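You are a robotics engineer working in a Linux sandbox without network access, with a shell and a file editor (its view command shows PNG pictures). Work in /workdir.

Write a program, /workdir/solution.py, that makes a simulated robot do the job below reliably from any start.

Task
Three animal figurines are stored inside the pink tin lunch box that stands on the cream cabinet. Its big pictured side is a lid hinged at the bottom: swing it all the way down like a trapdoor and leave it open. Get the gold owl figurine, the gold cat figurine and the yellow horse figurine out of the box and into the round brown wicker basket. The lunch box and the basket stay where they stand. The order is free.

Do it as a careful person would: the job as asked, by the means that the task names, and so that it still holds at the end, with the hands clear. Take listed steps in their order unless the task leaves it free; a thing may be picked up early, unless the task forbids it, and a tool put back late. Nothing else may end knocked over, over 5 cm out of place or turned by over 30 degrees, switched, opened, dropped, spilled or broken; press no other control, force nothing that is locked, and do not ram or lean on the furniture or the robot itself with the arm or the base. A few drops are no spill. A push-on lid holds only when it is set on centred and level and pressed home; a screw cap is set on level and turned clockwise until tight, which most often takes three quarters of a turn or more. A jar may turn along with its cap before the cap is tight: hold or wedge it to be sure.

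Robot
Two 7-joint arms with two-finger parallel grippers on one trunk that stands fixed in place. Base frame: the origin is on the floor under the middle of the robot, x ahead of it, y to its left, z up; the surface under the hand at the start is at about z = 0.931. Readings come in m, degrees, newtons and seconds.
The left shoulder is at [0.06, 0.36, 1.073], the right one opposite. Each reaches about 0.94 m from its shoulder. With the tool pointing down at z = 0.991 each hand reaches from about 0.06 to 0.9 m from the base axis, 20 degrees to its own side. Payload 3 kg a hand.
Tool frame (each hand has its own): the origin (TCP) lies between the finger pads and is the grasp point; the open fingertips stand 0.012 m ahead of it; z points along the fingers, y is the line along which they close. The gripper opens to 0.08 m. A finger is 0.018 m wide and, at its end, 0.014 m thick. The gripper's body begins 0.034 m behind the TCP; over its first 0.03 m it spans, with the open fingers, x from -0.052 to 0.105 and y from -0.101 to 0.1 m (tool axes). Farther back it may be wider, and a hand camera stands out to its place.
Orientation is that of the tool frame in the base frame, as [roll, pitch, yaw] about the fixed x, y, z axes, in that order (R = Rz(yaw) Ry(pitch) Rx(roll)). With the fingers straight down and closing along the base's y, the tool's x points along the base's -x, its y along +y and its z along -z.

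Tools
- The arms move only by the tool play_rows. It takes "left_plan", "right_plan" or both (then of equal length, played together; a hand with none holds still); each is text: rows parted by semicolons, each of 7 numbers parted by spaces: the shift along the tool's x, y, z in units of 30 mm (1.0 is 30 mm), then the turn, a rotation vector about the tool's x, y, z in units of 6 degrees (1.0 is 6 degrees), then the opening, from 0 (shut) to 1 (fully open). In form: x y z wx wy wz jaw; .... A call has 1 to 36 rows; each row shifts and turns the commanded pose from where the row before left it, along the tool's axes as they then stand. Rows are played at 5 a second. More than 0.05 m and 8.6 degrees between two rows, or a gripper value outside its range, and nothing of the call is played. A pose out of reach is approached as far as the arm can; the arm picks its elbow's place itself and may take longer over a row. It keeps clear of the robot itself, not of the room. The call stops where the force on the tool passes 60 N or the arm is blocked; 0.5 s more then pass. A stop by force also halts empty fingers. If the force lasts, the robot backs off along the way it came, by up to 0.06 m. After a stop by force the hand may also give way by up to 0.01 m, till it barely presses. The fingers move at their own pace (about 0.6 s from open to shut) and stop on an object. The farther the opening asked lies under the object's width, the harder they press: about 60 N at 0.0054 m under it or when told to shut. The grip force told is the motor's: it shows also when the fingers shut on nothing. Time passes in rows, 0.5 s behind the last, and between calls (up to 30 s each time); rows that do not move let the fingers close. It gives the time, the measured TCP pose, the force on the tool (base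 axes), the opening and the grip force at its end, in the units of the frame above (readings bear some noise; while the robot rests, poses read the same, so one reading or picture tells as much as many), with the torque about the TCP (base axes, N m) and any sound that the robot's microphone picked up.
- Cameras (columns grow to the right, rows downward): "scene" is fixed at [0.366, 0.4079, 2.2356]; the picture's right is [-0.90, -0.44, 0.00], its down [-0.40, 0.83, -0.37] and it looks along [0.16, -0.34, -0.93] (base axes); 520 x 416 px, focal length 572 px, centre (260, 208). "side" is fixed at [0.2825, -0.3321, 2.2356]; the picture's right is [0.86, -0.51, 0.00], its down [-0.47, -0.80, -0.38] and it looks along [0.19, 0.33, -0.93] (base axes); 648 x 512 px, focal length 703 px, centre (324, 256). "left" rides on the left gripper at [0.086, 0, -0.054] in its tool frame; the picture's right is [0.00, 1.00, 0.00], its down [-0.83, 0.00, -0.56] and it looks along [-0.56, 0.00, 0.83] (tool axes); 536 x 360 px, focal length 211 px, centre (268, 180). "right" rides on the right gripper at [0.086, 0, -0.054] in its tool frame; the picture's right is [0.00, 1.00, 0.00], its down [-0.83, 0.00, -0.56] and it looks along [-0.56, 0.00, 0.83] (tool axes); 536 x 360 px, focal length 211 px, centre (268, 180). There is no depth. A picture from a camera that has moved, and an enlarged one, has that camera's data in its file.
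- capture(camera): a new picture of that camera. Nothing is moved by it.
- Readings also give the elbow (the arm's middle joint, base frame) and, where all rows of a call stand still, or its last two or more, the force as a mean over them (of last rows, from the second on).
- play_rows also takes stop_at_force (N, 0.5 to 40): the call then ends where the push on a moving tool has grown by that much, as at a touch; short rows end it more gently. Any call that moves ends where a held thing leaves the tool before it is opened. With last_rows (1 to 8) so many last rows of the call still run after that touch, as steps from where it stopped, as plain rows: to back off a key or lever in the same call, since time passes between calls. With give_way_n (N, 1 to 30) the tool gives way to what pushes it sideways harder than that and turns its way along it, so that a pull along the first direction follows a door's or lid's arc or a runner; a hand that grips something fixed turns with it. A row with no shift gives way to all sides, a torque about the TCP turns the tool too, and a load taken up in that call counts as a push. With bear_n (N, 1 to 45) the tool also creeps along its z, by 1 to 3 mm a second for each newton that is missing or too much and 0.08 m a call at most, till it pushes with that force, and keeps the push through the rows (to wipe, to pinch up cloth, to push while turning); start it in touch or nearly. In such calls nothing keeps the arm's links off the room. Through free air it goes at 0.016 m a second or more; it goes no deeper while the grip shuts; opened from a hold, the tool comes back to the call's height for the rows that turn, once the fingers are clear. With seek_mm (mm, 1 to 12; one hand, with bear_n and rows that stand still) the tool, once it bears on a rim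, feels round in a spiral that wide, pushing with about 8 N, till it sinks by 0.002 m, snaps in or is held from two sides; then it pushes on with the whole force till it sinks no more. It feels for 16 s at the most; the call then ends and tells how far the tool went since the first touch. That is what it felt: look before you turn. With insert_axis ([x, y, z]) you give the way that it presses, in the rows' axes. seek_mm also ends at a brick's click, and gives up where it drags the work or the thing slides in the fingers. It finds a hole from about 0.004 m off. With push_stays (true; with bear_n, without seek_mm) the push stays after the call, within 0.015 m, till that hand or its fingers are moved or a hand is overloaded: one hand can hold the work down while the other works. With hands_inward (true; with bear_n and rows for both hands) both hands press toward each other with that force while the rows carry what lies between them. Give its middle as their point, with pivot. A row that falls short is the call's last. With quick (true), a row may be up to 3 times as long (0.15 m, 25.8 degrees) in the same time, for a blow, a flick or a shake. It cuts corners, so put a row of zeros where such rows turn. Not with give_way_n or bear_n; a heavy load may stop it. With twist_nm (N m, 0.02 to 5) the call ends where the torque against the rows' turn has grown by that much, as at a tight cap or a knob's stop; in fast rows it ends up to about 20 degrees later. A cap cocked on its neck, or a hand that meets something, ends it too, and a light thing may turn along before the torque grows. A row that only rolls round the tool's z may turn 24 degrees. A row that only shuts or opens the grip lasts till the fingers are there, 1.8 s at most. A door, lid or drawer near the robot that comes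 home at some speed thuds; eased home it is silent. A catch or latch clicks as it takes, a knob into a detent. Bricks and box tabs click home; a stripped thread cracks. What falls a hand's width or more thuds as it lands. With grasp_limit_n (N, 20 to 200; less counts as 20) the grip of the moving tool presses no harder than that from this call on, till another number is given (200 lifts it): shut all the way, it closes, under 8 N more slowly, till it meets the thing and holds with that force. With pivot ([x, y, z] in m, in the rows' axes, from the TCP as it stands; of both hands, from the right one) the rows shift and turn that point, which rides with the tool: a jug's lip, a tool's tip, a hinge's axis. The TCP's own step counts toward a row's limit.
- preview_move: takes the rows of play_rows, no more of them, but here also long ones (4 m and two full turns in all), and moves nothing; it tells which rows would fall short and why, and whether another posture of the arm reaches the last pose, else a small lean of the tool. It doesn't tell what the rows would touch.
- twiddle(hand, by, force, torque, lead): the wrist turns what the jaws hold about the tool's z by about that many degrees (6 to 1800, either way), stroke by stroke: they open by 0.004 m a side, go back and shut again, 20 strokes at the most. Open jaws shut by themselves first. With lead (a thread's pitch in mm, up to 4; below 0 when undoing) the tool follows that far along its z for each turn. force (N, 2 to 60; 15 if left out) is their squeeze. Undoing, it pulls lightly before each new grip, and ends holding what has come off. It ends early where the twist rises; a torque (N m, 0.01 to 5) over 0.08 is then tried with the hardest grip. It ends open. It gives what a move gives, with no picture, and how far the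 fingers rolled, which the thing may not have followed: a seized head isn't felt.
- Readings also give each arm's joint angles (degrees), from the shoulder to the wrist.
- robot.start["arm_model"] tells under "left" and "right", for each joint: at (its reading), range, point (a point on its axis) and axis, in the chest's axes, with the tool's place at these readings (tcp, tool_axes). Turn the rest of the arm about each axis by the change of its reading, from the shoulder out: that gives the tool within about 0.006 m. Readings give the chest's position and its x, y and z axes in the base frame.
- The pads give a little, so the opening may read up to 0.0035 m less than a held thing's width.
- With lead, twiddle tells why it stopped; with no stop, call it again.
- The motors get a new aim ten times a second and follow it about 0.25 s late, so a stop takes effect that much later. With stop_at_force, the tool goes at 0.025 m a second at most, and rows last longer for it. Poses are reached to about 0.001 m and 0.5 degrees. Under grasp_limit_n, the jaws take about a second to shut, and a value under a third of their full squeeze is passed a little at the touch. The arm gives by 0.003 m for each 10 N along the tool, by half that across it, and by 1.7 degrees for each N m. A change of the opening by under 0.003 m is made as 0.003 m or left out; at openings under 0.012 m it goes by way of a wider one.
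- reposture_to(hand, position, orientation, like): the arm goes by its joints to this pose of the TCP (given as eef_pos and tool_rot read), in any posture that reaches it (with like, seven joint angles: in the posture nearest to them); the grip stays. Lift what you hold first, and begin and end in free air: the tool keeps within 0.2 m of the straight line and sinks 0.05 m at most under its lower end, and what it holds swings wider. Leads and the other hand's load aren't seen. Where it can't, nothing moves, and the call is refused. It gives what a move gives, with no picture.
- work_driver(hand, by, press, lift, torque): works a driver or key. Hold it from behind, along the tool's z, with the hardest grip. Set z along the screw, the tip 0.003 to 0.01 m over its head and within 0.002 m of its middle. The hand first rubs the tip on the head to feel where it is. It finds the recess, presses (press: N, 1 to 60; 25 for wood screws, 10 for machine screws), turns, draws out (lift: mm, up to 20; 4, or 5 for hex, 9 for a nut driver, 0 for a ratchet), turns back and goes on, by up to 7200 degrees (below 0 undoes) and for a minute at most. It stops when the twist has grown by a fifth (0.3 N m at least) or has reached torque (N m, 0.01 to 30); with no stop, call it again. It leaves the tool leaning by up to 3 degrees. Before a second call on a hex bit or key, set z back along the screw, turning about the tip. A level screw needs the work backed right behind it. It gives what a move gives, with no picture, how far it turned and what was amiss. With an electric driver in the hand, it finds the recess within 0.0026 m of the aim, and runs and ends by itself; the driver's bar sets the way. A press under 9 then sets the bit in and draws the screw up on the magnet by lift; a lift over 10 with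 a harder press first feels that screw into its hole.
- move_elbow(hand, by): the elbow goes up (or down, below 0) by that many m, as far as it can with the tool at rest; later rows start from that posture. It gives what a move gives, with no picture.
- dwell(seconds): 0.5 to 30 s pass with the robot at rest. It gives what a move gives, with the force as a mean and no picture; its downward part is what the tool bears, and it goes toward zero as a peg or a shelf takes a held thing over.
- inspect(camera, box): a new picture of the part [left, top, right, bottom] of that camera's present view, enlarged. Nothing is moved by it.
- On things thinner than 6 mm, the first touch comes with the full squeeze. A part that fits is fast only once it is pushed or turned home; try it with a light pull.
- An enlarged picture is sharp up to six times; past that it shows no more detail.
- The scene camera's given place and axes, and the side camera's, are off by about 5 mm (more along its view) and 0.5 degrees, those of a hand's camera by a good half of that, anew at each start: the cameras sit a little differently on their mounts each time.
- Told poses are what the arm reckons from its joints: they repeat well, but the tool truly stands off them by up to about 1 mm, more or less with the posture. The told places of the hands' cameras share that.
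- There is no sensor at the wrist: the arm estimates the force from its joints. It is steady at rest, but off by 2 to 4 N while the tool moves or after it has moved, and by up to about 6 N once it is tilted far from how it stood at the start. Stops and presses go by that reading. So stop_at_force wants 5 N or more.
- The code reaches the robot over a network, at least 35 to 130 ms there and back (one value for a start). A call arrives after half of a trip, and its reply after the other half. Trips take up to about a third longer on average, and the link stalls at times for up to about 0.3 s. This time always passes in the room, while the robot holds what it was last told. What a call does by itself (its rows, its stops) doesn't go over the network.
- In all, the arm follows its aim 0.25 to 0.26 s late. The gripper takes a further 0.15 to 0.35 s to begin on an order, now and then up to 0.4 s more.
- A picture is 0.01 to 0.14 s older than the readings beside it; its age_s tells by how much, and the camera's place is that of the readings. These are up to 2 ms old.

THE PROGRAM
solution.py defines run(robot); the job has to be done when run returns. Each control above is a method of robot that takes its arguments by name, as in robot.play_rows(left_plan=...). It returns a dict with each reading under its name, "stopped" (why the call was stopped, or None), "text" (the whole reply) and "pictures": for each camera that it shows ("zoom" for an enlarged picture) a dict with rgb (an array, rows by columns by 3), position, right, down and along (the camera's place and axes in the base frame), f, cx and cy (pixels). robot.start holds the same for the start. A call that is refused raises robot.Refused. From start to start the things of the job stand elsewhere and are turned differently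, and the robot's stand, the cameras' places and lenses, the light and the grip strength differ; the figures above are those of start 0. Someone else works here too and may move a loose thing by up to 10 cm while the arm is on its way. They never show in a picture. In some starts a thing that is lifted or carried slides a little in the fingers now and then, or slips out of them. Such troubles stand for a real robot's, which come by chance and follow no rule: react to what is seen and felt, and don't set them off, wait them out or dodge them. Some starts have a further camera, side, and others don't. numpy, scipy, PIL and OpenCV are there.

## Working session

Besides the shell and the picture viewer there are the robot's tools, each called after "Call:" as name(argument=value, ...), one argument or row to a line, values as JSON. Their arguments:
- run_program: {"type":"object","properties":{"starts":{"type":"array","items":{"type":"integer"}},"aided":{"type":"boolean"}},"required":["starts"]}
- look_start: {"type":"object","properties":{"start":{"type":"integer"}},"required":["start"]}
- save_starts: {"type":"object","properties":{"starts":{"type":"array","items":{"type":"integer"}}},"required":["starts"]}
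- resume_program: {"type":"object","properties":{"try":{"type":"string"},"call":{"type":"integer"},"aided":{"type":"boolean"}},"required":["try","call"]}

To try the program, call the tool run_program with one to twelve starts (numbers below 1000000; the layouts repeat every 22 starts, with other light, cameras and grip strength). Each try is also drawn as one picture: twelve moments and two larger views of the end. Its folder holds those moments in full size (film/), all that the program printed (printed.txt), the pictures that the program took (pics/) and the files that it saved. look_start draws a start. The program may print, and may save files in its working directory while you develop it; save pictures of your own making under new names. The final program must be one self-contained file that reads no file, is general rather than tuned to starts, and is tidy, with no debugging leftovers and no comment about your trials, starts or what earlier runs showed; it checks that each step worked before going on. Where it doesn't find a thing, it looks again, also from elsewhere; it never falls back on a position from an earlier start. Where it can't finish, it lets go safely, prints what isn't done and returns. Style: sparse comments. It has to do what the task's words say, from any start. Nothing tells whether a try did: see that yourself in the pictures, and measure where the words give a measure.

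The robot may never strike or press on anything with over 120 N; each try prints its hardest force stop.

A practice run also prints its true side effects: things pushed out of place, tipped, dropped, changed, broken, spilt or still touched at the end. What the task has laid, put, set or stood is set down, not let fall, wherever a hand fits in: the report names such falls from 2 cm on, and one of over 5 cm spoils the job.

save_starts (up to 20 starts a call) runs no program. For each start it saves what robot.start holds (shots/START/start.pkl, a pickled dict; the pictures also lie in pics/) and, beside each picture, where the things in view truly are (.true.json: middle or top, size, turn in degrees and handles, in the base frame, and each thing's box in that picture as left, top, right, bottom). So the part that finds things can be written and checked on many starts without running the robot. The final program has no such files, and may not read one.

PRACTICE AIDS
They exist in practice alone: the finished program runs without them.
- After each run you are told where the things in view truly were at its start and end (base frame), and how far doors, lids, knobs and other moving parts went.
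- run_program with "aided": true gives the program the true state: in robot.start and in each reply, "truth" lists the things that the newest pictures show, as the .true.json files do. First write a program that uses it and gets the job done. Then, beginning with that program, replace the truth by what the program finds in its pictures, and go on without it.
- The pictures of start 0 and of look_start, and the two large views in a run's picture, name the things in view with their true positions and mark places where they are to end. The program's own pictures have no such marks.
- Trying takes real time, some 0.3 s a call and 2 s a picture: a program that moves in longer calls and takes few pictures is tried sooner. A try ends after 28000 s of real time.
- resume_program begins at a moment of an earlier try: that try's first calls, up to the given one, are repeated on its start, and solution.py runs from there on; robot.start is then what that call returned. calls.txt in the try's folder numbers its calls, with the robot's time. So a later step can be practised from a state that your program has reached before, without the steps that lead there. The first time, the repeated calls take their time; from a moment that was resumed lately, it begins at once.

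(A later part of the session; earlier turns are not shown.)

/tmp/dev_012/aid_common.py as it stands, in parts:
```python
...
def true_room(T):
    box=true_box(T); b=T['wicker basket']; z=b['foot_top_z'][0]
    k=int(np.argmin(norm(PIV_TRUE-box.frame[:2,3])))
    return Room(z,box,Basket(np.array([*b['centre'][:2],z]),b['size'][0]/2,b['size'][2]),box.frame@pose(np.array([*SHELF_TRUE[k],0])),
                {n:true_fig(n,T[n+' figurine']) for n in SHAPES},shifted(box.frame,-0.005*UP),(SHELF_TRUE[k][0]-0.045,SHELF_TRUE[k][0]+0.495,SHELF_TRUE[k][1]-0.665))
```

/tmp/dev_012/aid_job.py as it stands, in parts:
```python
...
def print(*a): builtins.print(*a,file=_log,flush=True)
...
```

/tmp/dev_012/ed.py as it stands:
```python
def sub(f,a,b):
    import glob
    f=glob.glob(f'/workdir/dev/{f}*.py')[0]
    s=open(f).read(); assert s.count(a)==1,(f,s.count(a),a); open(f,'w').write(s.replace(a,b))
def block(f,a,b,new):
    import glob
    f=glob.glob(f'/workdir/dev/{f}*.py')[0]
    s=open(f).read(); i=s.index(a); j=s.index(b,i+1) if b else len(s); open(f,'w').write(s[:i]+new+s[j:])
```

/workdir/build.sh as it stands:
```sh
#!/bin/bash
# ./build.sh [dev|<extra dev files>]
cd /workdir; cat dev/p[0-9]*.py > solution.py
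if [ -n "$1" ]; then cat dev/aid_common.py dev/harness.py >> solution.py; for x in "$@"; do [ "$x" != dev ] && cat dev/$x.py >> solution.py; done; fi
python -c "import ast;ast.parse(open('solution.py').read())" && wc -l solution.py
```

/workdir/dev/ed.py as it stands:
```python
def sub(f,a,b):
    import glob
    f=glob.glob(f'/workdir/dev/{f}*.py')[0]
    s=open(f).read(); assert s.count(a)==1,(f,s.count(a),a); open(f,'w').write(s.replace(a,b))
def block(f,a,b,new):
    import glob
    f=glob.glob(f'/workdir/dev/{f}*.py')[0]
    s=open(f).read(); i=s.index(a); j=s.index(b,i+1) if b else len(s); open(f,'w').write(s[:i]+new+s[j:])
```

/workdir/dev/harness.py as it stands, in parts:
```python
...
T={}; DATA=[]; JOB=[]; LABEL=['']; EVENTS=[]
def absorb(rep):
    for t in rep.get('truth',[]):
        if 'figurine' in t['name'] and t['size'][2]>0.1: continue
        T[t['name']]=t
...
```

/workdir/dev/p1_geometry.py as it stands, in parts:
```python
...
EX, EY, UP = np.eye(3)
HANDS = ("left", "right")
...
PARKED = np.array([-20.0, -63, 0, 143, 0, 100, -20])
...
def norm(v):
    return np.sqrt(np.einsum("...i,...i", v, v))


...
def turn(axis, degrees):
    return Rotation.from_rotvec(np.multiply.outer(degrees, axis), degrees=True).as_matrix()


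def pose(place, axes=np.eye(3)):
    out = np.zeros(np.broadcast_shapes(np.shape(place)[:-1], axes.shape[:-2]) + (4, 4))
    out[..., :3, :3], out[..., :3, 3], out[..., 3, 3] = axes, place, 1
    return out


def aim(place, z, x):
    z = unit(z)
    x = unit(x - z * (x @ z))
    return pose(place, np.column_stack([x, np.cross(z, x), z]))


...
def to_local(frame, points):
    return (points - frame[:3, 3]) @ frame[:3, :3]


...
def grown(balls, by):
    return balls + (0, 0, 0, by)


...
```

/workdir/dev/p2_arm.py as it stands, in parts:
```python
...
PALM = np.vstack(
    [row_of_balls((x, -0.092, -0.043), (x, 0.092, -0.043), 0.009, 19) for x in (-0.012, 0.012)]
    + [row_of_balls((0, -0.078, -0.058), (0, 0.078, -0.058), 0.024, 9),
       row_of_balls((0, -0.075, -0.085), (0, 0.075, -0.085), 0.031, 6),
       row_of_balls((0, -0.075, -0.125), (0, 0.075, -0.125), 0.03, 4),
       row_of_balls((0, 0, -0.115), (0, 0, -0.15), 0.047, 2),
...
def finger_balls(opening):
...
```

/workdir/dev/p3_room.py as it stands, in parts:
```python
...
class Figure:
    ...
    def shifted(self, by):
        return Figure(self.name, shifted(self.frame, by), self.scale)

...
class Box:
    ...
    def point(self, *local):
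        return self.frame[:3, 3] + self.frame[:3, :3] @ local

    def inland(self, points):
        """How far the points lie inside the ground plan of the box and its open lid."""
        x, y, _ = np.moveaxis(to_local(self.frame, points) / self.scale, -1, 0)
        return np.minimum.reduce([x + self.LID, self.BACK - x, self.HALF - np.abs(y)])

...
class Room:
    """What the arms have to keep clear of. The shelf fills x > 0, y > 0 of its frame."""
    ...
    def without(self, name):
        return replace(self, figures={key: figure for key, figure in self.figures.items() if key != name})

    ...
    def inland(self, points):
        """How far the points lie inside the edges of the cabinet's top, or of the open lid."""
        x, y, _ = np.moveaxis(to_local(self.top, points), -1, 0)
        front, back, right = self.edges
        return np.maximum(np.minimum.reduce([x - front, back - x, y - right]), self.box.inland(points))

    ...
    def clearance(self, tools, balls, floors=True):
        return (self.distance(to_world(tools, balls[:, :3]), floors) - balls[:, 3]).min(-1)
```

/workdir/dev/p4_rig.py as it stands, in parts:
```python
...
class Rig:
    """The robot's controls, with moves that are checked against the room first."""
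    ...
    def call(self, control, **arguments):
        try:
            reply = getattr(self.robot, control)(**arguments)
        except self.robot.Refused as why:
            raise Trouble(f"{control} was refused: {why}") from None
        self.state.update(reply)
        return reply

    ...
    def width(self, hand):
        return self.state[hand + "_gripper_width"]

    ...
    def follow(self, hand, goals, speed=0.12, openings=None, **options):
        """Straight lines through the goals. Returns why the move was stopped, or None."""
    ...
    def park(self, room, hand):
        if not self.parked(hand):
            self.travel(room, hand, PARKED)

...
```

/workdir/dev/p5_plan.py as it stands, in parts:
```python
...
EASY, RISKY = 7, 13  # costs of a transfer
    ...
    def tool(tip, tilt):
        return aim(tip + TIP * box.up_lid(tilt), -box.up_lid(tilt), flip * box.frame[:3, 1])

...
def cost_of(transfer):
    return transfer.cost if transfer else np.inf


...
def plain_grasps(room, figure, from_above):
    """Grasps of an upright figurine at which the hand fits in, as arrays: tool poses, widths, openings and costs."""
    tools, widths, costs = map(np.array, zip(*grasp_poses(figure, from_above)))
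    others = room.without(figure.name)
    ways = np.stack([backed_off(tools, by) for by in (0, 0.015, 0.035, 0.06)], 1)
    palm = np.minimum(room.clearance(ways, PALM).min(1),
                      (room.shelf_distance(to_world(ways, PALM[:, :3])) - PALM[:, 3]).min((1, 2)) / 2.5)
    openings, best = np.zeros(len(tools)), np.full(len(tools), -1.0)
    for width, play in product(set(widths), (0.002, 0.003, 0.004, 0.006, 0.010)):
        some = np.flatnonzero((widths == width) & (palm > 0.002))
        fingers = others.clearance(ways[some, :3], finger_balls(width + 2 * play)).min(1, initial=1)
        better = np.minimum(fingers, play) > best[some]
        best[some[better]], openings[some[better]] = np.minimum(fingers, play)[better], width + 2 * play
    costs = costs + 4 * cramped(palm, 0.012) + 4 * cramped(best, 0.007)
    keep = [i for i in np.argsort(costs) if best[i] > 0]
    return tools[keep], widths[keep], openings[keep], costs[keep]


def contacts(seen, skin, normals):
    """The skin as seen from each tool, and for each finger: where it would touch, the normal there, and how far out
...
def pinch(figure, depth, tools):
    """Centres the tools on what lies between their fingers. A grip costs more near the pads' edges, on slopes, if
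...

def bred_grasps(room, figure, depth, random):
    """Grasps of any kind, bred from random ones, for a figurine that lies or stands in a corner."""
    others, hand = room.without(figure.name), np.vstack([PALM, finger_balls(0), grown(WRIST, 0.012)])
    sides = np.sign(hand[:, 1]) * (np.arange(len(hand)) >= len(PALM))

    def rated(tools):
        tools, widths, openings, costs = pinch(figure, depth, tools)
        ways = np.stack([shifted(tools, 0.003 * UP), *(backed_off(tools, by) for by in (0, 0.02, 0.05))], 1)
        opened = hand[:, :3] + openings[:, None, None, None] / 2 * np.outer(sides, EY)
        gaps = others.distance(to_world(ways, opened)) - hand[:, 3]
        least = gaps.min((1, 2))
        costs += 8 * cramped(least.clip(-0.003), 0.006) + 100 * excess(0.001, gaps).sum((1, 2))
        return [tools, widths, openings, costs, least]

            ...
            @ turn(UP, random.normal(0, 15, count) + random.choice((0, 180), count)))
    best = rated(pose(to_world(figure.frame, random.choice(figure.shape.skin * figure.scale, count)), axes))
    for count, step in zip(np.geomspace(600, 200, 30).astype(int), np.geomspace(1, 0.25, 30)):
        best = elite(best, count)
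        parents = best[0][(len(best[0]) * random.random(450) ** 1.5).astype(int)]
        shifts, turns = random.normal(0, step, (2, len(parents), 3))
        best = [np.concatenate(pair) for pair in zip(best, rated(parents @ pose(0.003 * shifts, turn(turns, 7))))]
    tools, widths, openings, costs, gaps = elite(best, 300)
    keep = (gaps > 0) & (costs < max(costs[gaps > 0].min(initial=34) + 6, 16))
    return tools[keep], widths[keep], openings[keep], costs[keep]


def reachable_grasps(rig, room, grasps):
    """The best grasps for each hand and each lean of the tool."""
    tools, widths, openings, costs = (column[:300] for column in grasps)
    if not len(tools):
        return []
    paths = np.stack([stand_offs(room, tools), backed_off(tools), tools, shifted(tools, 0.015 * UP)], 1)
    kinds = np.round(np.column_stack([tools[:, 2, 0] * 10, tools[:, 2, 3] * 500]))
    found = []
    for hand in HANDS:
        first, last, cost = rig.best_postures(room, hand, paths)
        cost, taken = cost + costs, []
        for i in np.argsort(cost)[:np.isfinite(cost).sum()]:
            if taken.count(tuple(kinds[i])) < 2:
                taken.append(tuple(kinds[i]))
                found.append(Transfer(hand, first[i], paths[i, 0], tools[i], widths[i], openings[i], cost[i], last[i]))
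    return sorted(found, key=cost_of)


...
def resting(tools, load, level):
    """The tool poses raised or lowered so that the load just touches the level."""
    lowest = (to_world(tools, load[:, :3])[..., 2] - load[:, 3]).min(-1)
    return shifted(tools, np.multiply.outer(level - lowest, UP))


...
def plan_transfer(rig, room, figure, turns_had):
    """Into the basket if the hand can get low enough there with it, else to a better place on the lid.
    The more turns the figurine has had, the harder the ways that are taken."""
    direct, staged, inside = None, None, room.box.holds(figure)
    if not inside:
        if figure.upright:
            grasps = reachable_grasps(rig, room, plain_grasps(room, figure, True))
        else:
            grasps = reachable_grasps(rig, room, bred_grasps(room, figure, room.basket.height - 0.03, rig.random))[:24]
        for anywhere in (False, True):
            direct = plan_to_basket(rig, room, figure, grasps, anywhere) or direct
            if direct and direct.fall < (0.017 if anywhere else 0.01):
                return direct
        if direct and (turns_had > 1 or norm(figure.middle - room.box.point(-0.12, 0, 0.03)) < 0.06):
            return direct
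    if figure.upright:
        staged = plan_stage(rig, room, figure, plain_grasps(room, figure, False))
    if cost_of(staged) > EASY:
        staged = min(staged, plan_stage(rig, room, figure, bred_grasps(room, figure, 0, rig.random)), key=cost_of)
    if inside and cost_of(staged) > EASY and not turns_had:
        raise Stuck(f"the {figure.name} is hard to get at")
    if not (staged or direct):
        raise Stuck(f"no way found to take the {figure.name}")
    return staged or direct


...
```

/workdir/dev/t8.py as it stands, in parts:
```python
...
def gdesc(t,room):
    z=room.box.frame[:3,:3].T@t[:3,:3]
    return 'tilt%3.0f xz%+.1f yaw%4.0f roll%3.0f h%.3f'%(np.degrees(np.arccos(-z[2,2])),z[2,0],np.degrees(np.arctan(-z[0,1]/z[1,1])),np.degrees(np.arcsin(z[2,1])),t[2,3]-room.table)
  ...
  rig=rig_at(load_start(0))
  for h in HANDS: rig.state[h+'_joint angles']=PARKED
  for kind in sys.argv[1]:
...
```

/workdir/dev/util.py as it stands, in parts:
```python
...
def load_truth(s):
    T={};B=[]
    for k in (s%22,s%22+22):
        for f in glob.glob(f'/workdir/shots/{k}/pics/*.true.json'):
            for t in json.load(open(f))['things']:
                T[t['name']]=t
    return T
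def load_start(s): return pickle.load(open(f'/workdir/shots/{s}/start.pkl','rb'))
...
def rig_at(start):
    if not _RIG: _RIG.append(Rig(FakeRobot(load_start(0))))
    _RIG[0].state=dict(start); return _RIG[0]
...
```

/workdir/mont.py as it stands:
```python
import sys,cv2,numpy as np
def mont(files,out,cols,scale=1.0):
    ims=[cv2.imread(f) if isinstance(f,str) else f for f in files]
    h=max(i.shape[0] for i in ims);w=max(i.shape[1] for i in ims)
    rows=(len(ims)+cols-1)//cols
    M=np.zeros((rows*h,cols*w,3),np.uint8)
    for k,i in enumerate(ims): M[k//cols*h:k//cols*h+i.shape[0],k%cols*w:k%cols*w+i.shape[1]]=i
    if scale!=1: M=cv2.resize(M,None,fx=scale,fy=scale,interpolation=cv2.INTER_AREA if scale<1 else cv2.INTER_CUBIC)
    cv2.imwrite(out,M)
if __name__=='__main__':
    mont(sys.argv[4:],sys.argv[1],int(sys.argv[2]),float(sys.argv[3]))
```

View /workdir/runs/030_start131/film.png

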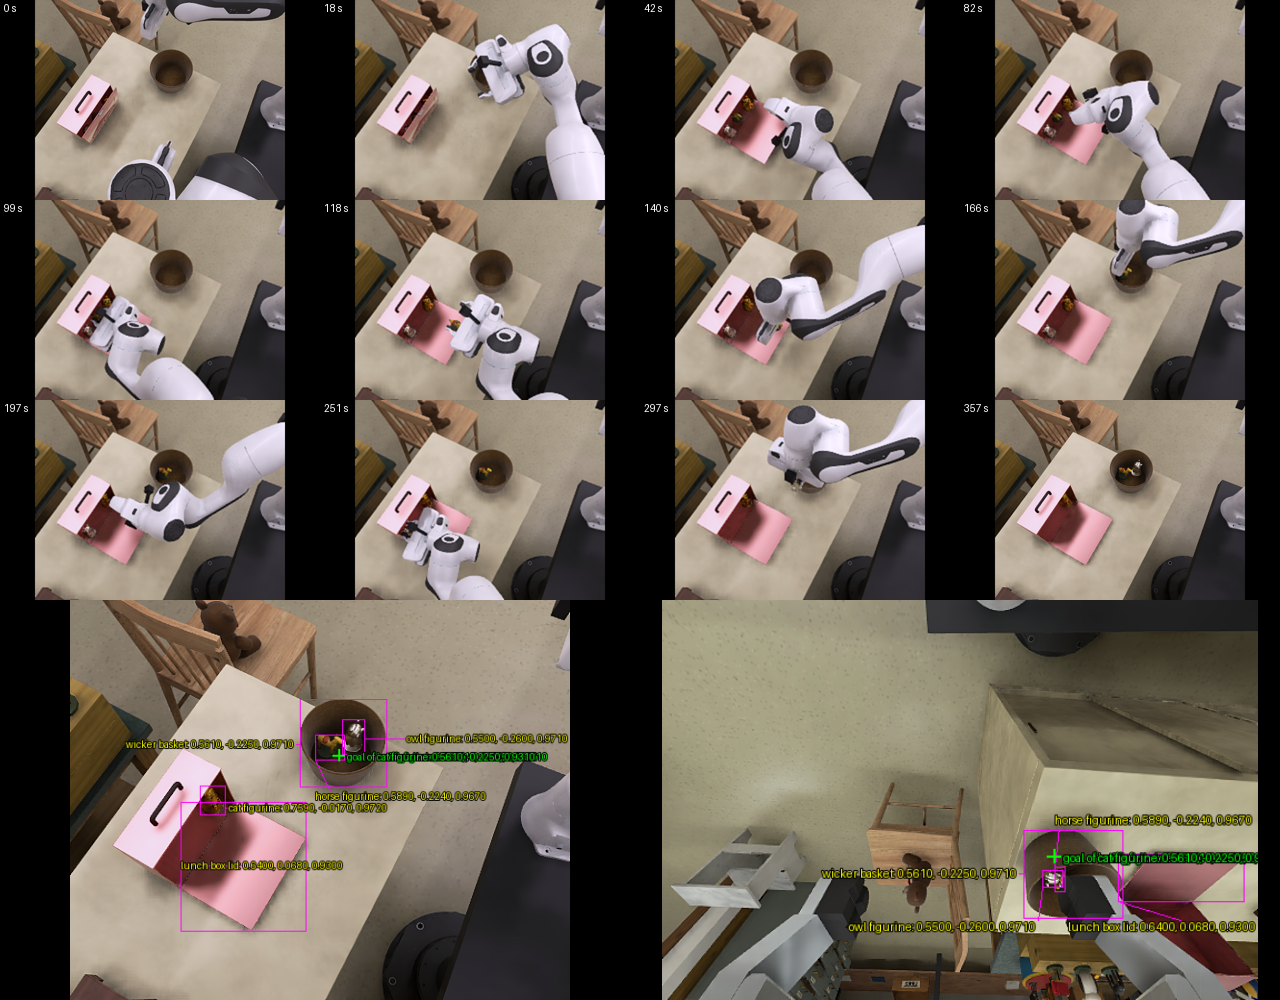

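```bash
cd /workdir/dev && sed -n 1,50p p2_arm.py; cat x_resume.py x_bold.py; grep -n "def cramped" -A4 p1_geometry.py
```

```text
# ---------------------------------------------------------------- the robot's shape and kinematics

PALM = np.vstack(
    [row_of_balls((x, -0.092, -0.043), (x, 0.092, -0.043), 0.009, 19) for x in (-0.012, 0.012)]
    + [row_of_balls((0, -0.078, -0.058), (0, 0.078, -0.058), 0.024, 9),
       row_of_balls((0, -0.075, -0.085), (0, 0.075, -0.085), 0.031, 6),
       row_of_balls((0, -0.075, -0.125), (0, 0.075, -0.125), 0.03, 4),
       row_of_balls((0, 0, -0.115), (0, 0, -0.15), 0.047, 2),
       row_of_balls((0.04, 0, -0.092), (0.07, 0, -0.077), 0.011, 3),
       row_of_balls((0.092, -0.006, -0.065), (0.092, 0.006, -0.065), 0.019, 2)]
    + [row_of_balls((-0.043, y, -0.051), (-0.043, y, -0.078), 0.011, 3) for y in (-0.009, 0.009)])
WRIST = row_of_balls((0, 0, -0.17), (0, 0, -0.25), 0.045, 3)
HAND_OUTLINE = np.vstack([
    row_of_balls((0, -0.08, -0.06), (0, 0.08, -0.06), 0.033, 6),
    row_of_balls((0, -0.07, -0.115), (0, 0.07, -0.115), 0.04, 2),
    row_of_balls((0, -0.045, -0.006), (0, 0.045, -0.006), 0.021, 4),
    [(0, 0, -0.125, 0.052), (0.092, 0, -0.065, 0.024), (-0.035, 0, -0.064, 0.03)]])


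def finger_balls(opening):
    one = np.vstack(
        [row_of_balls((x, 0.007, 0.005), (x, 0.007, -0.005), 0.007, 3) for x in (-0.003, 0.003)]
        + [row_of_balls((x, 0.012, -0.013), (x, 0.021, -0.031), 0.006, 4) for x in (-0.004, 0.004)]
        + [row_of_balls((x, 0.003, 0.009), (x, 0.011, 0.009), 0.003, 2) for x in (-0.006, 0.006)])
    one[:, 1] += opening / 2
    return np.vstack([one, one * (1, -1, 1, 1)])


@dataclass
class Fingers:
    """The edges of the pads and fingers as the hand's own camera sees them."""
    tool: np.ndarray
    opening: float
    CORNERS = np.array([(9, 1, 7.9), (9, 9.4, 8), (9, 8.9, -6.6), (-9, 8.6, -6.8), (-9, 1, -6.7),
                        (9, 17.3, -9.8), (9, 28.3, -25.5)]) / 1000

    def changed(self, by):
        return Fingers(self.tool, self.opening + by[0])

    def outline(self, _eye):
        corners = self.CORNERS + self.opening / 2 * EY
        one = np.vstack([line_strokes(corners[i], corners[i + 1], 6) for i in (0, 1, 2, 3, 5)])
        return to_world(self.tool, np.vstack([one, one * (1, -1, 1)])), np.ones(2 * len(one), bool)


class Arm:
    """Kinematics of one arm, for many postures (rows of joint angles in degrees) at once."""

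    def __init__(self, hand, start):
        model = start["arm_model"][hand]
ARM_MODEL={'left': {'at': [8.44, -29.64, 6.65, 113.34, 3.19, 95.95, 14.52], 'range': [[-164.0, 164.0], [-99.0, 99.0], [-164.0, 164.0], [6.0, 174.0], [-164.0, 164.0], [-33.0, 179.0], [-209.0, 119.0]], 'point': [[0.06, 0.36, 0.0], [0.06, 0.36, 0.0], [-0.0946, 0.3829, 0.2747], [-0.0255, 0.363, 0.3152], [0.3343, 0.2645, 0.438], [0.3343, 0.2645, 0.438], [0.4198, 0.2425, 0.3313]], 'axis': [[0.0, 0.0, -1.0], [0.1467, 0.9892, 0.0], [0.4892, -0.0726, -0.8692], [0.2453, 0.9678, 0.0573], [-0.9623, 0.2502, -0.1066], [0.2515, 0.9679, 0.0019], [-0.0034, -0.0011, 1.0]], 'slides': [False, False, False, False, False, False, False], 'tcp': [0.4202, 0.2426, 0.2313], 'tool_axes': [[-1.0, 0.0007, -0.0034], [0.0007, 1.0, 0.0011], [0.0034, 0.0011, -1.0]]}, 'right': {'at': [18.11, -3.52, 4.62, 84.02, 0.29, 99.48, 22.82], 'range': [[-164.0, 164.0], [-99.0, 99.0], [-164.0, 164.0], [6.0, 174.0], [-164.0, 164.0], [-33.0, 179.0], [-209.0, 119.0]], 'point': [[0.06, -0.36, 0.0], [0.06, -0.36, 0.0], [0.0416, -0.366, 0.3154], [0.1175, -0.3342, 0.3204], [0.4541, -0.1925, 0.4651], [0.4541, -0.1925, 0.4651], [0.5352, -0.1584, 0.3581]], 'axis': [[0.0, 0.0, 1.0], [-0.3108, 0.9505, 0.0], [-0.0583, -0.0191, 0.9981], [-0.3862, 0.9224, -0.0049], [0.9095, 0.3817, 0.1648], [-0.387, 0.9221, 0.0001], [0.0, 0.0001, -1.0]], 'slides': [False, False, False, False, False, False, False], 'tcp': [0.5352, -0.1584, 0.2581], 'tool_axes': [[-1.0, 0.0009, 0.0], [0.0009, 1.0, 0.0001], [0.0, 0.0001, -1.0]]}}
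CHEST={'chest position': [-0.0001, -0.0002, 1.0728], 'chest axes': [[1.0, -0.0003, 0.0], [0.0003, 1.0, 0.0], [0.0, 0.0, 1.0]]}

class Resumed:
    def __init__(s,robot):
        s._r=robot; s.start={'arm_model':ARM_MODEL,**CHEST,**robot.start}; s.start['pictures']={}
        for c in CAMERAS:
            try: r=robot.capture(camera=c)
            except robot.Refused: continue
            absorb(r); pics=s.start['pictures']; s.start.update(r); s.start['pictures']={**pics,c:r['pictures'][c]}
    def __getattr__(s,n): return getattr(s._r,n)
def resumed_job(robot):
    job=Job(Resumed(robot)); room=job.room; job.rig.ncalls=0
    box=true_box(T); b=T['wicker basket']; z=b['foot_top_z'][0]; k=int(np.argmin(norm(PIV_TRUE-box.frame[:2,3])))
    room.table,room.box,room.basket=z,box,Basket(np.array([*b['centre'][:2],z]),b['size'][0]/2,b['size'][2])
    room.shelf=box.frame@pose(np.array([*SHELF_TRUE[k],0])); room.top=shifted(box.frame,-0.005*UP); room.edges=(SHELF_TRUE[k][0]-0.045,SHELF_TRUE[k][0]+0.495,SHELF_TRUE[k][1]-0.665)
    for n in SHAPES:
        t=T.get(n+' figurine'); f=t and true_fig(n,t)
        if f and room.basket.holds(f): room.figures[n]=f
        else: job.watch.missing[n]=Figure(n,pose(box.point(0.03,0,0)))
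    return job
def run(robot):
    try:
        job=resumed_job(robot)
        try: experiment(job)
        except Trouble as why: print('gave up',why)
        job.finish()
    except BaseException: log(traceback.format_exc()); raise
    finally: pickle.dump(DATA,open('data.pkl','wb')); builtins.print('events:',EVENTS,'cpu %.0f'%time.process_time())
def experiment(job): job.work()
def where(job,name,hand):
    job.rig.call('capture',camera=hand); b=true_box(T); t=T[name+' figurine']
    return 'box %s %s at %s yaw %s tilt %s'%(b.frame[:2,3],name,(to_local(b.frame,np.array(t['centre']))*1000).round(),t['yaw'],t['tilt'])

def experiment(job):
    job.watch.offsets[:]=0
    job.setbacks['cat']=TURN
    old=Job.let_go
    def let_go(s,name,hand):
        old(s,name,hand); builtins.print('after',where(s,name,hand))
    Job.let_go=let_go
    oldg=Job.grip
    def grip(s,name,t):
        builtins.print('plan',tr(t),(to_local(s.room.box.frame,t.grasp[:3,3])*1000).round())
        try: oldg(s,name,t)
        finally: builtins.print('at grip',where(s,name,t.hand))
    Job.grip=grip
    job.work()
def _adv(s,name,_old=Job.advance,n=[0]):
    n[0]+=1
    if n[0]>15: s.setbacks[name]=99; return
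    return _old(s,name)
Job.advance=_adv
51:def cramped(gap, wanted):
52-    """A cost that is 0 where the gap is as wide as wanted, and 1 where it is closed."""
53-    return excess(1, gap / wanted) ** 2
54-
55-
```

```bash
cd /workdir/dev && export OMP_NUM_THREADS=1 && cat > t28.py <<'E'
from t8 import *
import inspect
src=open('p5_plan.py').read(); src=src[src.index('def bred_grasps'):src.index('def reachable_grasps')]
src=src.replace('depth, random):','depth, random, df=0, dp=0):').replace('[PALM, finger_balls(0),','[grown(PALM,-dp), grown(finger_balls(0),-df),').replace('initial=34','initial=80')
exec(src)
rig=rig_at(load_start(0))
for h in HANDS: rig.state[h+'_joint angles']=PARKED
room=true_room(load_truth(21)); room.box.angle=88.2
f=room.figures['cat']; room.figures={'cat':f}
for n,v in eval(sys.argv[1]):
    g=f.shifted((room.box.point(n/1000,v/1000,0)-f.middle)*(1,1,0)); room.figures['cat']=g
    for df,dp in((0,0),(0.002,0),(0.004,0),(0.004,0.002),(0.007,0)):
        G=bred_grasps(room,g,0,rig.random,df,dp)
        if not len(G[0]): print(n,v,df,dp,'none'); continue
        t=G[0][0]; o=room.without('cat')
        print(n,v,df,dp,len(G[0]),'cost %.1f pinch %.1f'%(G[3][0],pinch(g,0,t[None])[3][0]),gdesc(t,room),'w %.3f'%G[1][0],'palm %.4f fing %.4f'%(o.clearance(t,PALM),o.clearance(t,finger_balls(G[2][0]))),(to_local(room.box.frame,t[:3,3])*1000).round(),flush=True)
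E
(python t28.py "[(43,-75),(35,-77)]" > /tmp/a.txt &  python t28.py "[(55,-70),(58,-77)]" > /tmp/b.txt; wait); cat /tmp/a.txt /tmp/b.txt
```

```text
43 -75 0 0 none
43 -75 0.002 0 none
43 -75 0.004 0 79 cost 7.1 pinch 1.8 tilt 79 xz+0.9 yaw -48 roll-20 h0.068 w 0.039 palm 0.0012 fing -0.0028 [ 35. -73.  63.]
43 -75 0.004 0.002 101 cost 7.0 pinch 1.0 tilt 57 xz-0.8 yaw -37 roll -3 h0.068 w 0.035 palm -0.0010 fing -0.0032 [ 36. -70.  63.]
43 -75 0.007 0 189 cost 3.1 pinch 1.2 tilt 83 xz+0.9 yaw -46 roll-18 h0.073 w 0.035 palm 0.0035 fing -0.0039 [ 36. -74.  68.]
35 -77 0 0 none
35 -77 0.002 0 none
35 -77 0.004 0 82 cost 7.3 pinch 0.2 tilt 81 xz+1.0 yaw   2 roll-16 h0.070 w 0.036 palm 0.0039 fing -0.0036 [ 29. -79.  65.]
35 -77 0.004 0.002 90 cost 7.2 pinch 0.3 tilt 79 xz+0.9 yaw   2 roll-16 h0.071 w 0.037 palm 0.0009 fing -0.0035 [ 28. -79.  66.]
35 -77 0.007 0 205 cost 1.7 pinch 0.1 tilt 84 xz+1.0 yaw   1 roll-15 h0.070 w 0.036 palm 0.0042 fing -0.0036 [ 31. -79.  65.]
55 -70 0 0 2 cost 15.7 pinch 7.6 tilt 53 xz-0.8 yaw -25 roll  1 h0.063 w 0.033 palm 0.0005 fing 0.0001 [ 40. -65.  58.]
55 -70 0.002 0 8 cost 14.2 pinch 5.9 tilt 57 xz-0.8 yaw -28 roll  1 h0.069 w 0.033 palm 0.0000 fing -0.0011 [ 44. -66.  64.]
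55 -70 0.004 0 59 cost 5.6 pinch 0.3 tilt 89 xz+0.9 yaw -37 roll-18 h0.066 w 0.039 palm 0.0027 fing -0.0029 [ 49. -70.  61.]
55 -70 0.004 0.002 108 cost 5.6 pinch 0.3 tilt 88 xz+0.9 yaw -39 roll-19 h0.067 w 0.039 palm 0.0004 fing -0.0029 [ 49. -70.  62.]
55 -70 0.007 0 96 cost 2.1 pinch 0.5 tilt 90 xz+0.9 yaw -33 roll-19 h0.071 w 0.036 palm 0.0042 fing -0.0034 [ 48. -70.  66.]
58 -77 0 0 none
58 -77 0.002 0 none
58 -77 0.004 0 none
58 -77 0.004 0.002 none
58 -77 0.007 0 96 cost 3.9 pinch 0.3 tilt 90 xz+1.0 yaw  90 roll  1 h0.075 w 0.031 palm 0.0040 fing -0.0050 [ 54. -73.  70.]
```

```bash
cd /workdir/dev && export OMP_NUM_THREADS=1 && cat > /tmp/e.py <<'E'
import sys; sys.path.insert(0,'/workdir/dev')
from ed import *
sub('p5','''def bred_grasps(room, figure, depth, random):
    """Grasps of any kind, bred from random ones, for a figurine that lies or stands in a corner."""
''','''def bred_grasps(room, figure, random, depth=0.0, aside=0.0):
    """Grasps of any kind, bred from random ones, for a figurine that lies or stands in a corner.
    With aside, the hand stands that far off centre, so that a finger fits between figurine and wall."""
''')
sub('p5','''        tools, widths, openings, costs = pinch(figure, depth, tools)
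        ways =''','''        tools, widths, openings, costs = pinch(figure, depth, tools)
        off_wall = np.sign(((room.box.point(0, 0, 0.06) - tools[:, :3, 3]) * tools[:, :3, 1]).sum(1))
        tools = tools @ pose(np.outer(aside * off_wall, EY))
        ways =''')
sub('p5','''    return tools[keep], widths[keep], openings[keep], costs[keep]


def reachable''','''    return tools[keep], widths[keep], openings[keep], costs[keep] + (aside / 0.0016) ** 2


def reachable''')
sub('p5','bred_grasps(room, figure, room.basket.height - 0.03, rig.random)','bred_grasps(room, figure, rig.random, room.basket.height - 0.03)')
sub('p5','''    if cost_of(staged) > EASY:
        staged = min(staged, plan_stage(rig, room, figure, bred_grasps(room, figure, 0, rig.random)), key=cost_of)
''','''    for aside, enough in ((0, EASY), (0.003, 10), (0.0055, 18))[:3 if inside and turns_had else 1]:
        if cost_of(staged) > enough:
            grasps = bred_grasps(room, figure, rig.random, aside=aside)
            staged = min(staged, plan_stage(rig, room, figure, grasps), key=cost_of)
''')
E
python /tmp/e.py; cat > t28.py <<'E'
from t8 import *
rig=rig_at(load_start(0))
for h in HANDS: rig.state[h+'_joint angles']=PARKED
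old=plan_stage
def plan_stage(rig,room,g,G):
    t=old(rig,room,g,G); print('     ',len(G[0]),G[3][:1].round(1),'->',round(cost_of(t),1)); return t
for k,name,n,v in eval(sys.argv[1]):
    room=true_room(load_truth(k)); room.box.angle=88.2; f=room.figures[name]
    g=f.shifted((room.box.point(n/1000,v/1000,0)-f.middle)*(1,1,0)); room.figures={name:g}; t0=time.time()
    try: T=plan_transfer(rig,room,g,1)
    except Trouble: print(k,name,n,v,'NONE'); continue
    t=T.grasp; o=room.without(name); P=pinch(g,0,t[None])
    print(k,name,n,v,'%.0fs'%(time.time()-t0),T.hand,'cost %.1f pinch %.1f aside %.4f'%(T.cost,P[3][0],norm(P[0][0,:3,3]-t[:3,3])),gdesc(t,room),'palm %.4f fing %.4f'%(o.clearance(t,PALM),o.clearance(t,finger_balls(T.opening))),(to_local(room.box.frame,T.goal[:3,3])*1000).round(),flush=True)
E
(python t28.py "[(21,'cat',43,-75),(21,'cat',35,-77),(21,'owl',45,78)]" > /tmp/a.txt &  python t28.py "[(21,'cat',55,-70),(21,'cat',58,-77),(21,'owl',60,78)]" > /tmp/b.txt; wait); cat /tmp/a.txt /tmp/b.txt
```

```text
21 cat 43 -75 15s left cost 28.5 pinch 9.4 aside 0.0030 tilt 53 xz-0.8 yaw -33 roll -2 h0.062 palm 0.0008 fing 0.0002 [ 16. -59.  57.]
21 cat 35 -77 14s left cost 37.6 pinch 14.9 aside 0.0055 tilt 89 xz+1.0 yaw -41 roll -1 h0.087 palm 0.0027 fing 0.0011 [-126.  -35.   90.]
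21 owl 45 78 NONE
21 cat 55 -70 16s right cost 21.8 pinch 2.2 aside 0.0030 tilt 93 xz+1.0 yaw -18 roll -2 h0.081 palm 0.0008 fing 0.0000 [-126.  -40.   84.]
21 cat 58 -77 NONE
21 owl 60 78 NONE
```

```bash
cd /workdir/dev && export OMP_NUM_THREADS=1 && python - <<'E'
s=open('t28.py').read()
s=s.replace('''    t=old(rig,room,g,G); print('     ',len(G[0]),G[3][:1].round(1),'->',round(cost_of(t),1)); return t
''','''    t=old(rig,room,g,G); R=reachable_grasps(rig,room,G); print('     ',len(G[0]),G[3][:1].round(1),len(G[0]) and gdesc(G[0][0],room),'reach',len(R),R and round(R[0].cost,1),'->',round(cost_of(t),1)); return t
import util; util.plan_stage=plan_stage
''')
open('t28.py','w').write(s)
E
(python t28.py "[(21,'cat',43,-75),(21,'cat',35,-77),(21,'owl',45,74)]" > /tmp/a.txt &  python t28.py "[(21,'cat',55,-70),(21,'cat',58,-77),(21,'owl',30,80)]" > /tmp/b.txt; wait); cat /tmp/a.txt /tmp/b.txt; sed -n 60,209p p4_rig.py
```

```text
      0 [] 0 reach 0 [] -> inf
      0 [] 0 reach 0 [] -> inf
      2 [20.6] tilt 53 xz-0.8 yaw -33 roll -2 h0.062 reach 4 21.6 -> 28.5
      22 [24.1] tilt 52 xz-0.8 yaw -30 roll  0 h0.062 reach 22 24.9 -> 29.9
21 cat 43 -75 16s left cost 28.5 pinch 9.4 aside 0.0030 tilt 53 xz-0.8 yaw -33 roll -2 h0.062 palm 0.0008 fing 0.0002 [ 16. -59.  57.]
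      0 [] 0 reach 0 [] -> inf
      0 [] 0 reach 0 [] -> inf
      0 [] 0 reach 0 [] -> inf
      5 [28.5] tilt 93 xz+1.0 yaw -41 roll  0 h0.083 reach 7 31.3 -> 37.6
21 cat 35 -77 16s left cost 37.6 pinch 14.9 aside 0.0055 tilt 89 xz+1.0 yaw -41 roll -1 h0.087 palm 0.0027 fing 0.0011 [-126.  -35.   90.]
      0 [] 0 reach 0 [] -> inf
      0 [] 0 reach 0 [] -> inf
      0 [] 0 reach 0 [] -> inf
      3 [34.1] tilt 50 xz-0.8 yaw  26 roll -5 h0.060 reach 6 34.9 -> 41.2
21 owl 45 74 14s right cost 41.2 pinch 17.9 aside 0.0055 tilt 51 xz-0.8 yaw  25 roll -7 h0.060 palm 0.0011 fing 0.0003 [-133.  -54.   63.]
      0 [] 0 reach 0 [] -> inf
      2 [15.7] tilt 53 xz-0.8 yaw -25 roll  1 h0.063 reach 4 16.5 -> 23.3
      6 [14.3] tilt 93 xz+1.0 yaw -18 roll -2 h0.081 reach 6 17.3 -> 21.8
      10 [19.2] tilt 92 xz+1.0 yaw -18 roll -8 h0.078 reach 8 22.1 -> 26.2
21 cat 55 -70 18s right cost 21.8 pinch 2.2 aside 0.0030 tilt 93 xz+1.0 yaw -18 roll -2 h0.081 palm 0.0008 fing 0.0000 [-126.  -40.   84.]
      0 [] 0 reach 0 [] -> inf
      0 [] 0 reach 0 [] -> inf
      0 [] 0 reach 0 [] -> inf
      0 [] 0 reach 0 [] -> inf
21 cat 58 -77 NONE
      10 [1.1] tilt 85 xz+1.0 yaw  -0 roll  0 h0.068 reach 8 3.5 -> 7.9
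      15 [9.6] tilt 84 xz+0.9 yaw   7 roll 19 h0.066 reach 18 11.5 -> 15.7
21 owl 30 80 10s left cost 7.9 pinch 0.1 aside 0.0000 tilt 80 xz+1.0 yaw  -0 roll  0 h0.068 palm 0.0044 fing 0.0045 [-123.  -43.   71.]
        return None

    def follow(self, hand, goals, speed=0.12, openings=None, **options):
        """Straight lines through the goals. Returns why the move was stopped, or None."""
        here, rows = self.tool(hand), []
        for index, goal in enumerate(goals):
            if openings is not None:
                self.opening[hand] = openings[index]
            count = max(norm(goal[:3, 3] - here[:3, 3]) / (speed / 5), norm(twist(here, goal)) / 6, 1)
            for step in between(here, goal, int(np.ceil(count))):
                rows.append([*to_local(here, step[:3, 3]) / 0.03, *twist(here, step) / 6,
                             self.opening[hand] / FULL_OPEN])
                here = step
        return self.play(hand, rows, **options)

    def move(self, hand, goals, **options):
        stopped = self.follow(hand, goals, **options)
        if stopped or self.short_of(hand, goals[-1]) > 0.008:
            raise Trouble(stopped or "the hand didn't get where it should")

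    def set_opening(self, hand, opening, **options):
        self.opening[hand] = min(opening, FULL_OPEN)
        self.play(hand, [[0] * 6 + [self.opening[hand] / FULL_OPEN]] * 3, **options)

    def settle(self):
        self.call("dwell", seconds=0.6)

    def balls_before(self, camera):
        """The parts of the robot that may stand in the camera's way."""
        balls = []
        for hand, arm in self.arms.items():
            if hand == camera:
                balls.append(placed(self.tool(hand), grown(finger_balls(self.width(hand)), 0.005)))
            else:
                balls.append(np.column_stack([arm.centres(self.joints(hand)), arm.radii + 0.004]))
        return np.vstack(balls)

    def gaps(self, room, hand, centres, other=None):
        """Gap of each of the arm's balls to the room, the two arm stands and the other arm."""
        idle = HANDS[hand == "left"]
        other = self.joints(idle) if other is None else other
        body = [np.column_stack([self.arms[idle].centres(other), self.arms[idle].radii + 0.02])[::2]]
        body += [row_of_balls(arm.shoulder - 0.2 * UP, arm.shoulder, 0.11, 3) for arm in self.arms.values()]
        gaps = room.distance(centres)
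        gaps[:, 6:] = np.minimum(gaps[:, 6:], balls_distance(centres[:, 6:], np.vstack(body)))
        return gaps - self.arms[hand].radii

    def track(self, room, hand, q, paths):
        """Follows each path from its posture. Returns the first and last postures and a cost (inf: no way)."""
        arm = self.arms[hand]
        q, first, cost = q.copy(), None, np.zeros(len(q))
        for index in range(paths.shape[1]):
            alive = np.flatnonzero(np.isfinite(cost))
            if not len(alive):
                break
            moved, arrived = arm.solve(q[alive], paths[alive, index], 5 if index else 14)
            gap = self.gaps(room, hand, arm.centres(moved), PARKED)[:, :-len(HAND_OUTLINE)].min(1)
            smooth = (np.abs(moved - q[alive]).max(1) < 40) | (index == 0)
            here = arm.strain(moved) + 4 * cramped(gap, 0.06)
            cost[alive] = np.where(arrived & smooth & (gap > 0.012), np.maximum(cost[alive], here), np.inf)
            q[alive] = moved
            first = q.copy() if index == 0 else first
        return first, q, cost

    def best_postures(self, room, hand, paths, tries=12):
        """For each path, the best posture to begin it in, the posture at its end, and the cost."""
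        arm = self.arms[hand]
        first, last, cost = np.zeros((len(paths), 7)), np.zeros((len(paths), 7)), np.full(len(paths), np.inf)
        near = np.flatnonzero(arm.within_reach(paths).all(1))
        if len(near):
            guesses = arm.guesses(paths[near, 0], tries)
            guesses[:, 0] = self.joints(hand)
            starts, ends, costs = self.track(room, hand, guesses.reshape(-1, 7), np.repeat(paths[near], tries, 0))
            costs += 0.003 * norm(starts - self.joints(hand))
            best = costs.reshape(-1, tries).argmin(1) + tries * np.arange(len(near))
            first[near], last[near], cost[near] = starts[best], ends[best], costs[best]
        return first, last, cost

    def choose(self, room, paths, costs, hands=HANDS):
        """The best of the paths, as its index, the hand for it and the posture to begin it in."""
        paths, offers = np.array(paths), []
        for hand in hands:
            first, _, cost = self.best_postures(room, hand, paths)
            index = np.argmin(cost + costs)
            offers.append(((cost + costs)[index], index, hand, first[index]))
        cost, index, hand, q = min(offers, key=SCORE)
        if not np.isfinite(cost):
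            raise Trouble("no clear posture reaches there")
        return index, hand, q

    def route(self, room, hand, goal):
        """Postures to pass on a clear way to the goal. Near its ends the way needs less room."""
        def spare(q):
            centres = arm.centres(q)
            wanted = (tight + 0.15 * norm(centres[:, None] - ends)).min(1) - 0.004
            return (self.gaps(room, hand, centres) - np.minimum(wanted, margin)).min(1)

        def clear(a, b):
            sweep = 4 * norm(np.diff(arm.centres(np.linspace(a, b, 5)), axis=0)).max()
            return all(spare(np.linspace(a, b, int(sweep / step) + 3)).min() > 0 for step in (0.1, 0.02))

        arm, start = self.arms[hand], self.joints(hand)
        ends = arm.centres(np.array([start, goal]))
        tight = self.gaps(room, hand, ends).min(1, keepdims=True)
        for margin, scatter in product((0.045, 0.03, 0.022), (20, 35)):
            if clear(start, goal):
                return [goal]
            vias = start + self.random.uniform(-0.2, 1.2, (500, 1)).clip(0, 1) * (goal - start)
            vias = self.random.normal(vias, self.random.uniform(3, scatter, (500, 1))).clip(arm.low + 10, arm.high - 10)
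            way = find_way(np.vstack([start, goal, vias[(spare(vias) > 0.008) & (vias[:, 3] > 45)][:120]]), clear)
            if way:
                return way
        raise Trouble("no clear way for the arm")

    def pass_through(self, hand, via):
        """Goes to a posture, in legs short enough to keep to the checked way. Tells whether it got there."""
        arm, start = self.arms[hand], self.joints(hand)
        for q in np.linspace(start, via, int(np.ceil((np.abs(via - start).max() - 1) / 45)) + 1)[1:]:
            tool = arm.tool_at(q)
            angles = Rotation.from_matrix(tool[:3, :3]).as_euler("xyz", degrees=True)
            try:
                stopped = self.call("reposture_to", hand=hand, position=tool[:3, 3].tolist(),
                                    orientation=angles.tolist(), like=q.tolist())["stopped"]
            except Trouble:
                self.move(hand, arm.tool_at(np.linspace(self.joints(hand), q, 9)[1:6]))
                return False
            if stopped:
                raise Trouble(stopped)
            if norm(np.subtract(*arm.centres(np.array([self.joints(hand), q])))).max() > 0.06:
                return False
        return True

    def travel(self, room, hand, goal):
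        for _ in range(5):
            if all(self.pass_through(hand, via) for via in self.route(room, hand, goal)):
                return
        raise Trouble("the arm didn't take up its posture")

    def parked(self, hand):
        return np.abs(self.joints(hand) - PARKED).max() < 10

    def park(self, room, hand):
        if not self.parked(hand):
            self.travel(room, hand, PARKED)

    def bring(self, room, hand, q):
        self.park(room, HANDS[hand == "left"])
        self.travel(room, hand, q)
```

```bash
cd /workdir/dev && head -30 x_depth.py; head -20 x_close.py; grep -n "TIP\|FINGER" p*.py; sed -n 1,60p p4_rig.py
```

```text
np.set_printoptions(precision=4, suppress=True, linewidth=200)
def run(robot):
    rig=Rig.__new__(Rig); rig.robot=robot; rig.state=dict(robot.start); rig.opening={h:FULL_OPEN for h in HANDS}
    h='right'
    def truth():
        r=rig.call('capture',camera=h); t=[t for t in r['truth'] if t['name']=='cat figurine' and t['size'][2]<0.1][0]
        f=true_fig('cat',t); return t,to_world(f.frame,f.scale*np.array([(0.0056,0,0.0665)]))[0]
    R=rig.tool(h)[:3,:3]
    for short in (-2,0,2,3,4,5,6,7,8):
        t,head=truth(); g=pose(head-short/1000*R[:,2]-0.002*UP,R)
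        rig.set_opening(h,0.037)
        rig.follow(h,[backed_off(g,0.005),g],speed=0.025)
        t1,head1=truth()
        rig.opening[h]=0; st=rig.play(h,[[0]*7]*3,grasp_limit_n=40); w0=rig.width(h); rig.call('dwell',seconds=2); w1=rig.width(h)
        t2,head2=truth()
        print(short,'head in tool',(to_local(rig.tool(h),np.array([head,head1,head2]))*1000).round(1).tolist(),t2['yaw'],t2['tilt'],w0,w1,st)
        if w1<0.005: break
def run(robot):
    rig=Rig.__new__(Rig); rig.robot=robot; rig.state=dict(robot.start); rig.opening={h:FULL_OPEN for h in HANDS}
    h=min(HANDS,key=rig.width)
    def truth():
        r=rig.call('capture',camera=h); t=min([t for t in r['truth'] if 'figurine' in t['name'] and t['size'][2]<0.1],key=lambda t:norm(t['centre']-rig.tool(h)[:3,3]))
        return t,true_fig(t['name'].split()[0],t)
    R=rig.tool(h)[:3,:3]
    for z in (54,57,60,63,66,69,72,75,78):
        rig.set_opening(h,0.05); t,f=truth(); g=pose(to_world(f.frame,f.scale*np.array([(0.002,0,z/1000)]))[0],R)
        rig.follow(h,[g],speed=0.025); g=rig.tool(h)
        rig.set_opening(h,0,grasp_limit_n=20); t2,f2=truth()
        print(f.name,'%.3f'%f.scale,(1000*to_local(f.frame,g[:3,3])/f.scale).round(1),'w/s %.1f'%(1000*rig.width(h)/f.scale),'model %.1f'%(1000*pinch(f,0,g[None])[1][0]/f.scale),(1000*to_local(f2.frame,rig.tool(h)[:3,3])/f.scale).round(1),t2['yaw'],t2['tilt'])
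p1_geometry.py:18:TIP = 0.012
p1_geometry.py:19:FINGER = 0.014
p5_plan.py:13:        return aim(tip + TIP * box.up_lid(tilt), -box.up_lid(tilt), flip * box.frame[:3, 1])
p5_plan.py:18:    play = min(((box_edge - lid_edge) @ inward - FINGER) / 2, 0.008)
p5_plan.py:116:    sides = np.array([y, -y]) - ((np.abs(x) > 0.009) | (z > TIP - 0.002))
# ---------------------------------------------------------------- moving the arms

def find_way(nodes, clear):
    """The nodes to pass from the first one to the second, or None. A link is checked once a way uses it."""
    costs = norm(nodes[:, None] - nodes) ** 2
    for _ in range(80):
        onward, way = dijkstra(costs, indices=1, return_predecessors=True)[1], [0]
        if onward[0] < 0:
            break
        while way[-1] != 1:
            way.append(onward[way[-1]])
        for a, b in zip(way, way[1:]):
            costs[[a, b], [b, a]] *= clear(nodes[a], nodes[b])
        if costs[way[:-1], way[1:]].all():
            stops = [0]
            while stops[-1] != 1:
                stops.append(next(b for b in way[::-1] if clear(nodes[stops[-1]], nodes[b])))
            return list(nodes[stops[1:]])
    return None


class Rig:
    """The robot's controls, with moves that are checked against the room first."""

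    def __init__(self, robot):
        self.robot = robot
        self.state = dict(robot.start)
        self.arms = {hand: Arm(hand, robot.start) for hand in HANDS}
        self.opening = {hand: FULL_OPEN for hand in HANDS}
        self.random = np.random.default_rng(2)

    def call(self, control, **arguments):
        try:
            reply = getattr(self.robot, control)(**arguments)
        except self.robot.Refused as why:
            raise Trouble(f"{control} was refused: {why}") from None
        self.state.update(reply)
        return reply

    def tool(self, hand):
        axes = Rotation.from_euler("xyz", self.state[hand + "_tool_rot"], degrees=True).as_matrix()
        return pose(self.state[hand + "_eef_pos"], axes)

    def joints(self, hand):
        return np.array(self.state[hand + "_joint angles"])

    def width(self, hand):
        return self.state[hand + "_gripper_width"]

    def short_of(self, hand, goal):
        return norm(goal[:3, 3] - self.tool(hand)[:3, 3])

    def play(self, hand, rows, **options):
        """Returns why the rows were stopped, or None."""
        for first in range(0, len(rows), 36):
            plan = "; ".join(" ".join(f"{value:.5f}" for value in row) for row in rows[first:first + 36])
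            stopped = self.call("play_rows", **{hand + "_plan": plan}, **options)["stopped"]
            if stopped:
                return stopped
        return None
```

```bash
cd /workdir && cat > dev/x_tip.py <<'E'
def run(robot):
    absorb(robot.start); rig=Rig(robot); room=true_room(T); h='right'
    spot=room.box.point(-0.2,-0.15,0); spot[2]=room.table
    builtins.print(spot,room.basket.foot,room.inland(spot))
    R0=rig.tool(h)[:3,:3]; R0=aim(np.zeros(3),-UP,R0[:,0])[:3,:3]
    rig.park(room,'left')
    rig.follow(h,[pose(spot+0.3*UP,R0),pose(spot+0.1*UP,R0)])
    for ax,a in [(EX,0),(EX,8),(EX,16),(EX,24),(EX,32),(EX,38),(EX,46),(EX,0),(EX,-16),(EX,-32),(EY,0),(EY,-15),(EY,-30),(EY,15),(EY,30)]:
        R=R0@turn(ax,a); B=np.vstack([finger_balls(0.08),PALM])
        g=resting(pose(spot,R),B,room.table)
        rig.follow(h,[shifted(g,0.02*UP),shifted(g,0.002*UP)],speed=0.06)
        rig.follow(h,[shifted(g,-0.012*UP)],speed=0.003,stop_at_force=5); r=rig.call('dwell',seconds=0.6); t=rig.tool(h)
        builtins.print(ax,a,'normal',(t[2,:3]).round(3),'tcp height %.1f'%(1000*(t[2,3]-room.table)),'model gap fingers %.1f palm %.1f'%(1000*Room(room.table).clearance(t,finger_balls(rig.width(h))),1000*Room(room.table).clearance(t,PALM)),r[h+'_ft_force'],rig.width(h))
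        rig.follow(h,[shifted(g,0.04*UP)],speed=0.06)
E
./build.sh x_tip
```

```text
2220 solution.py
```

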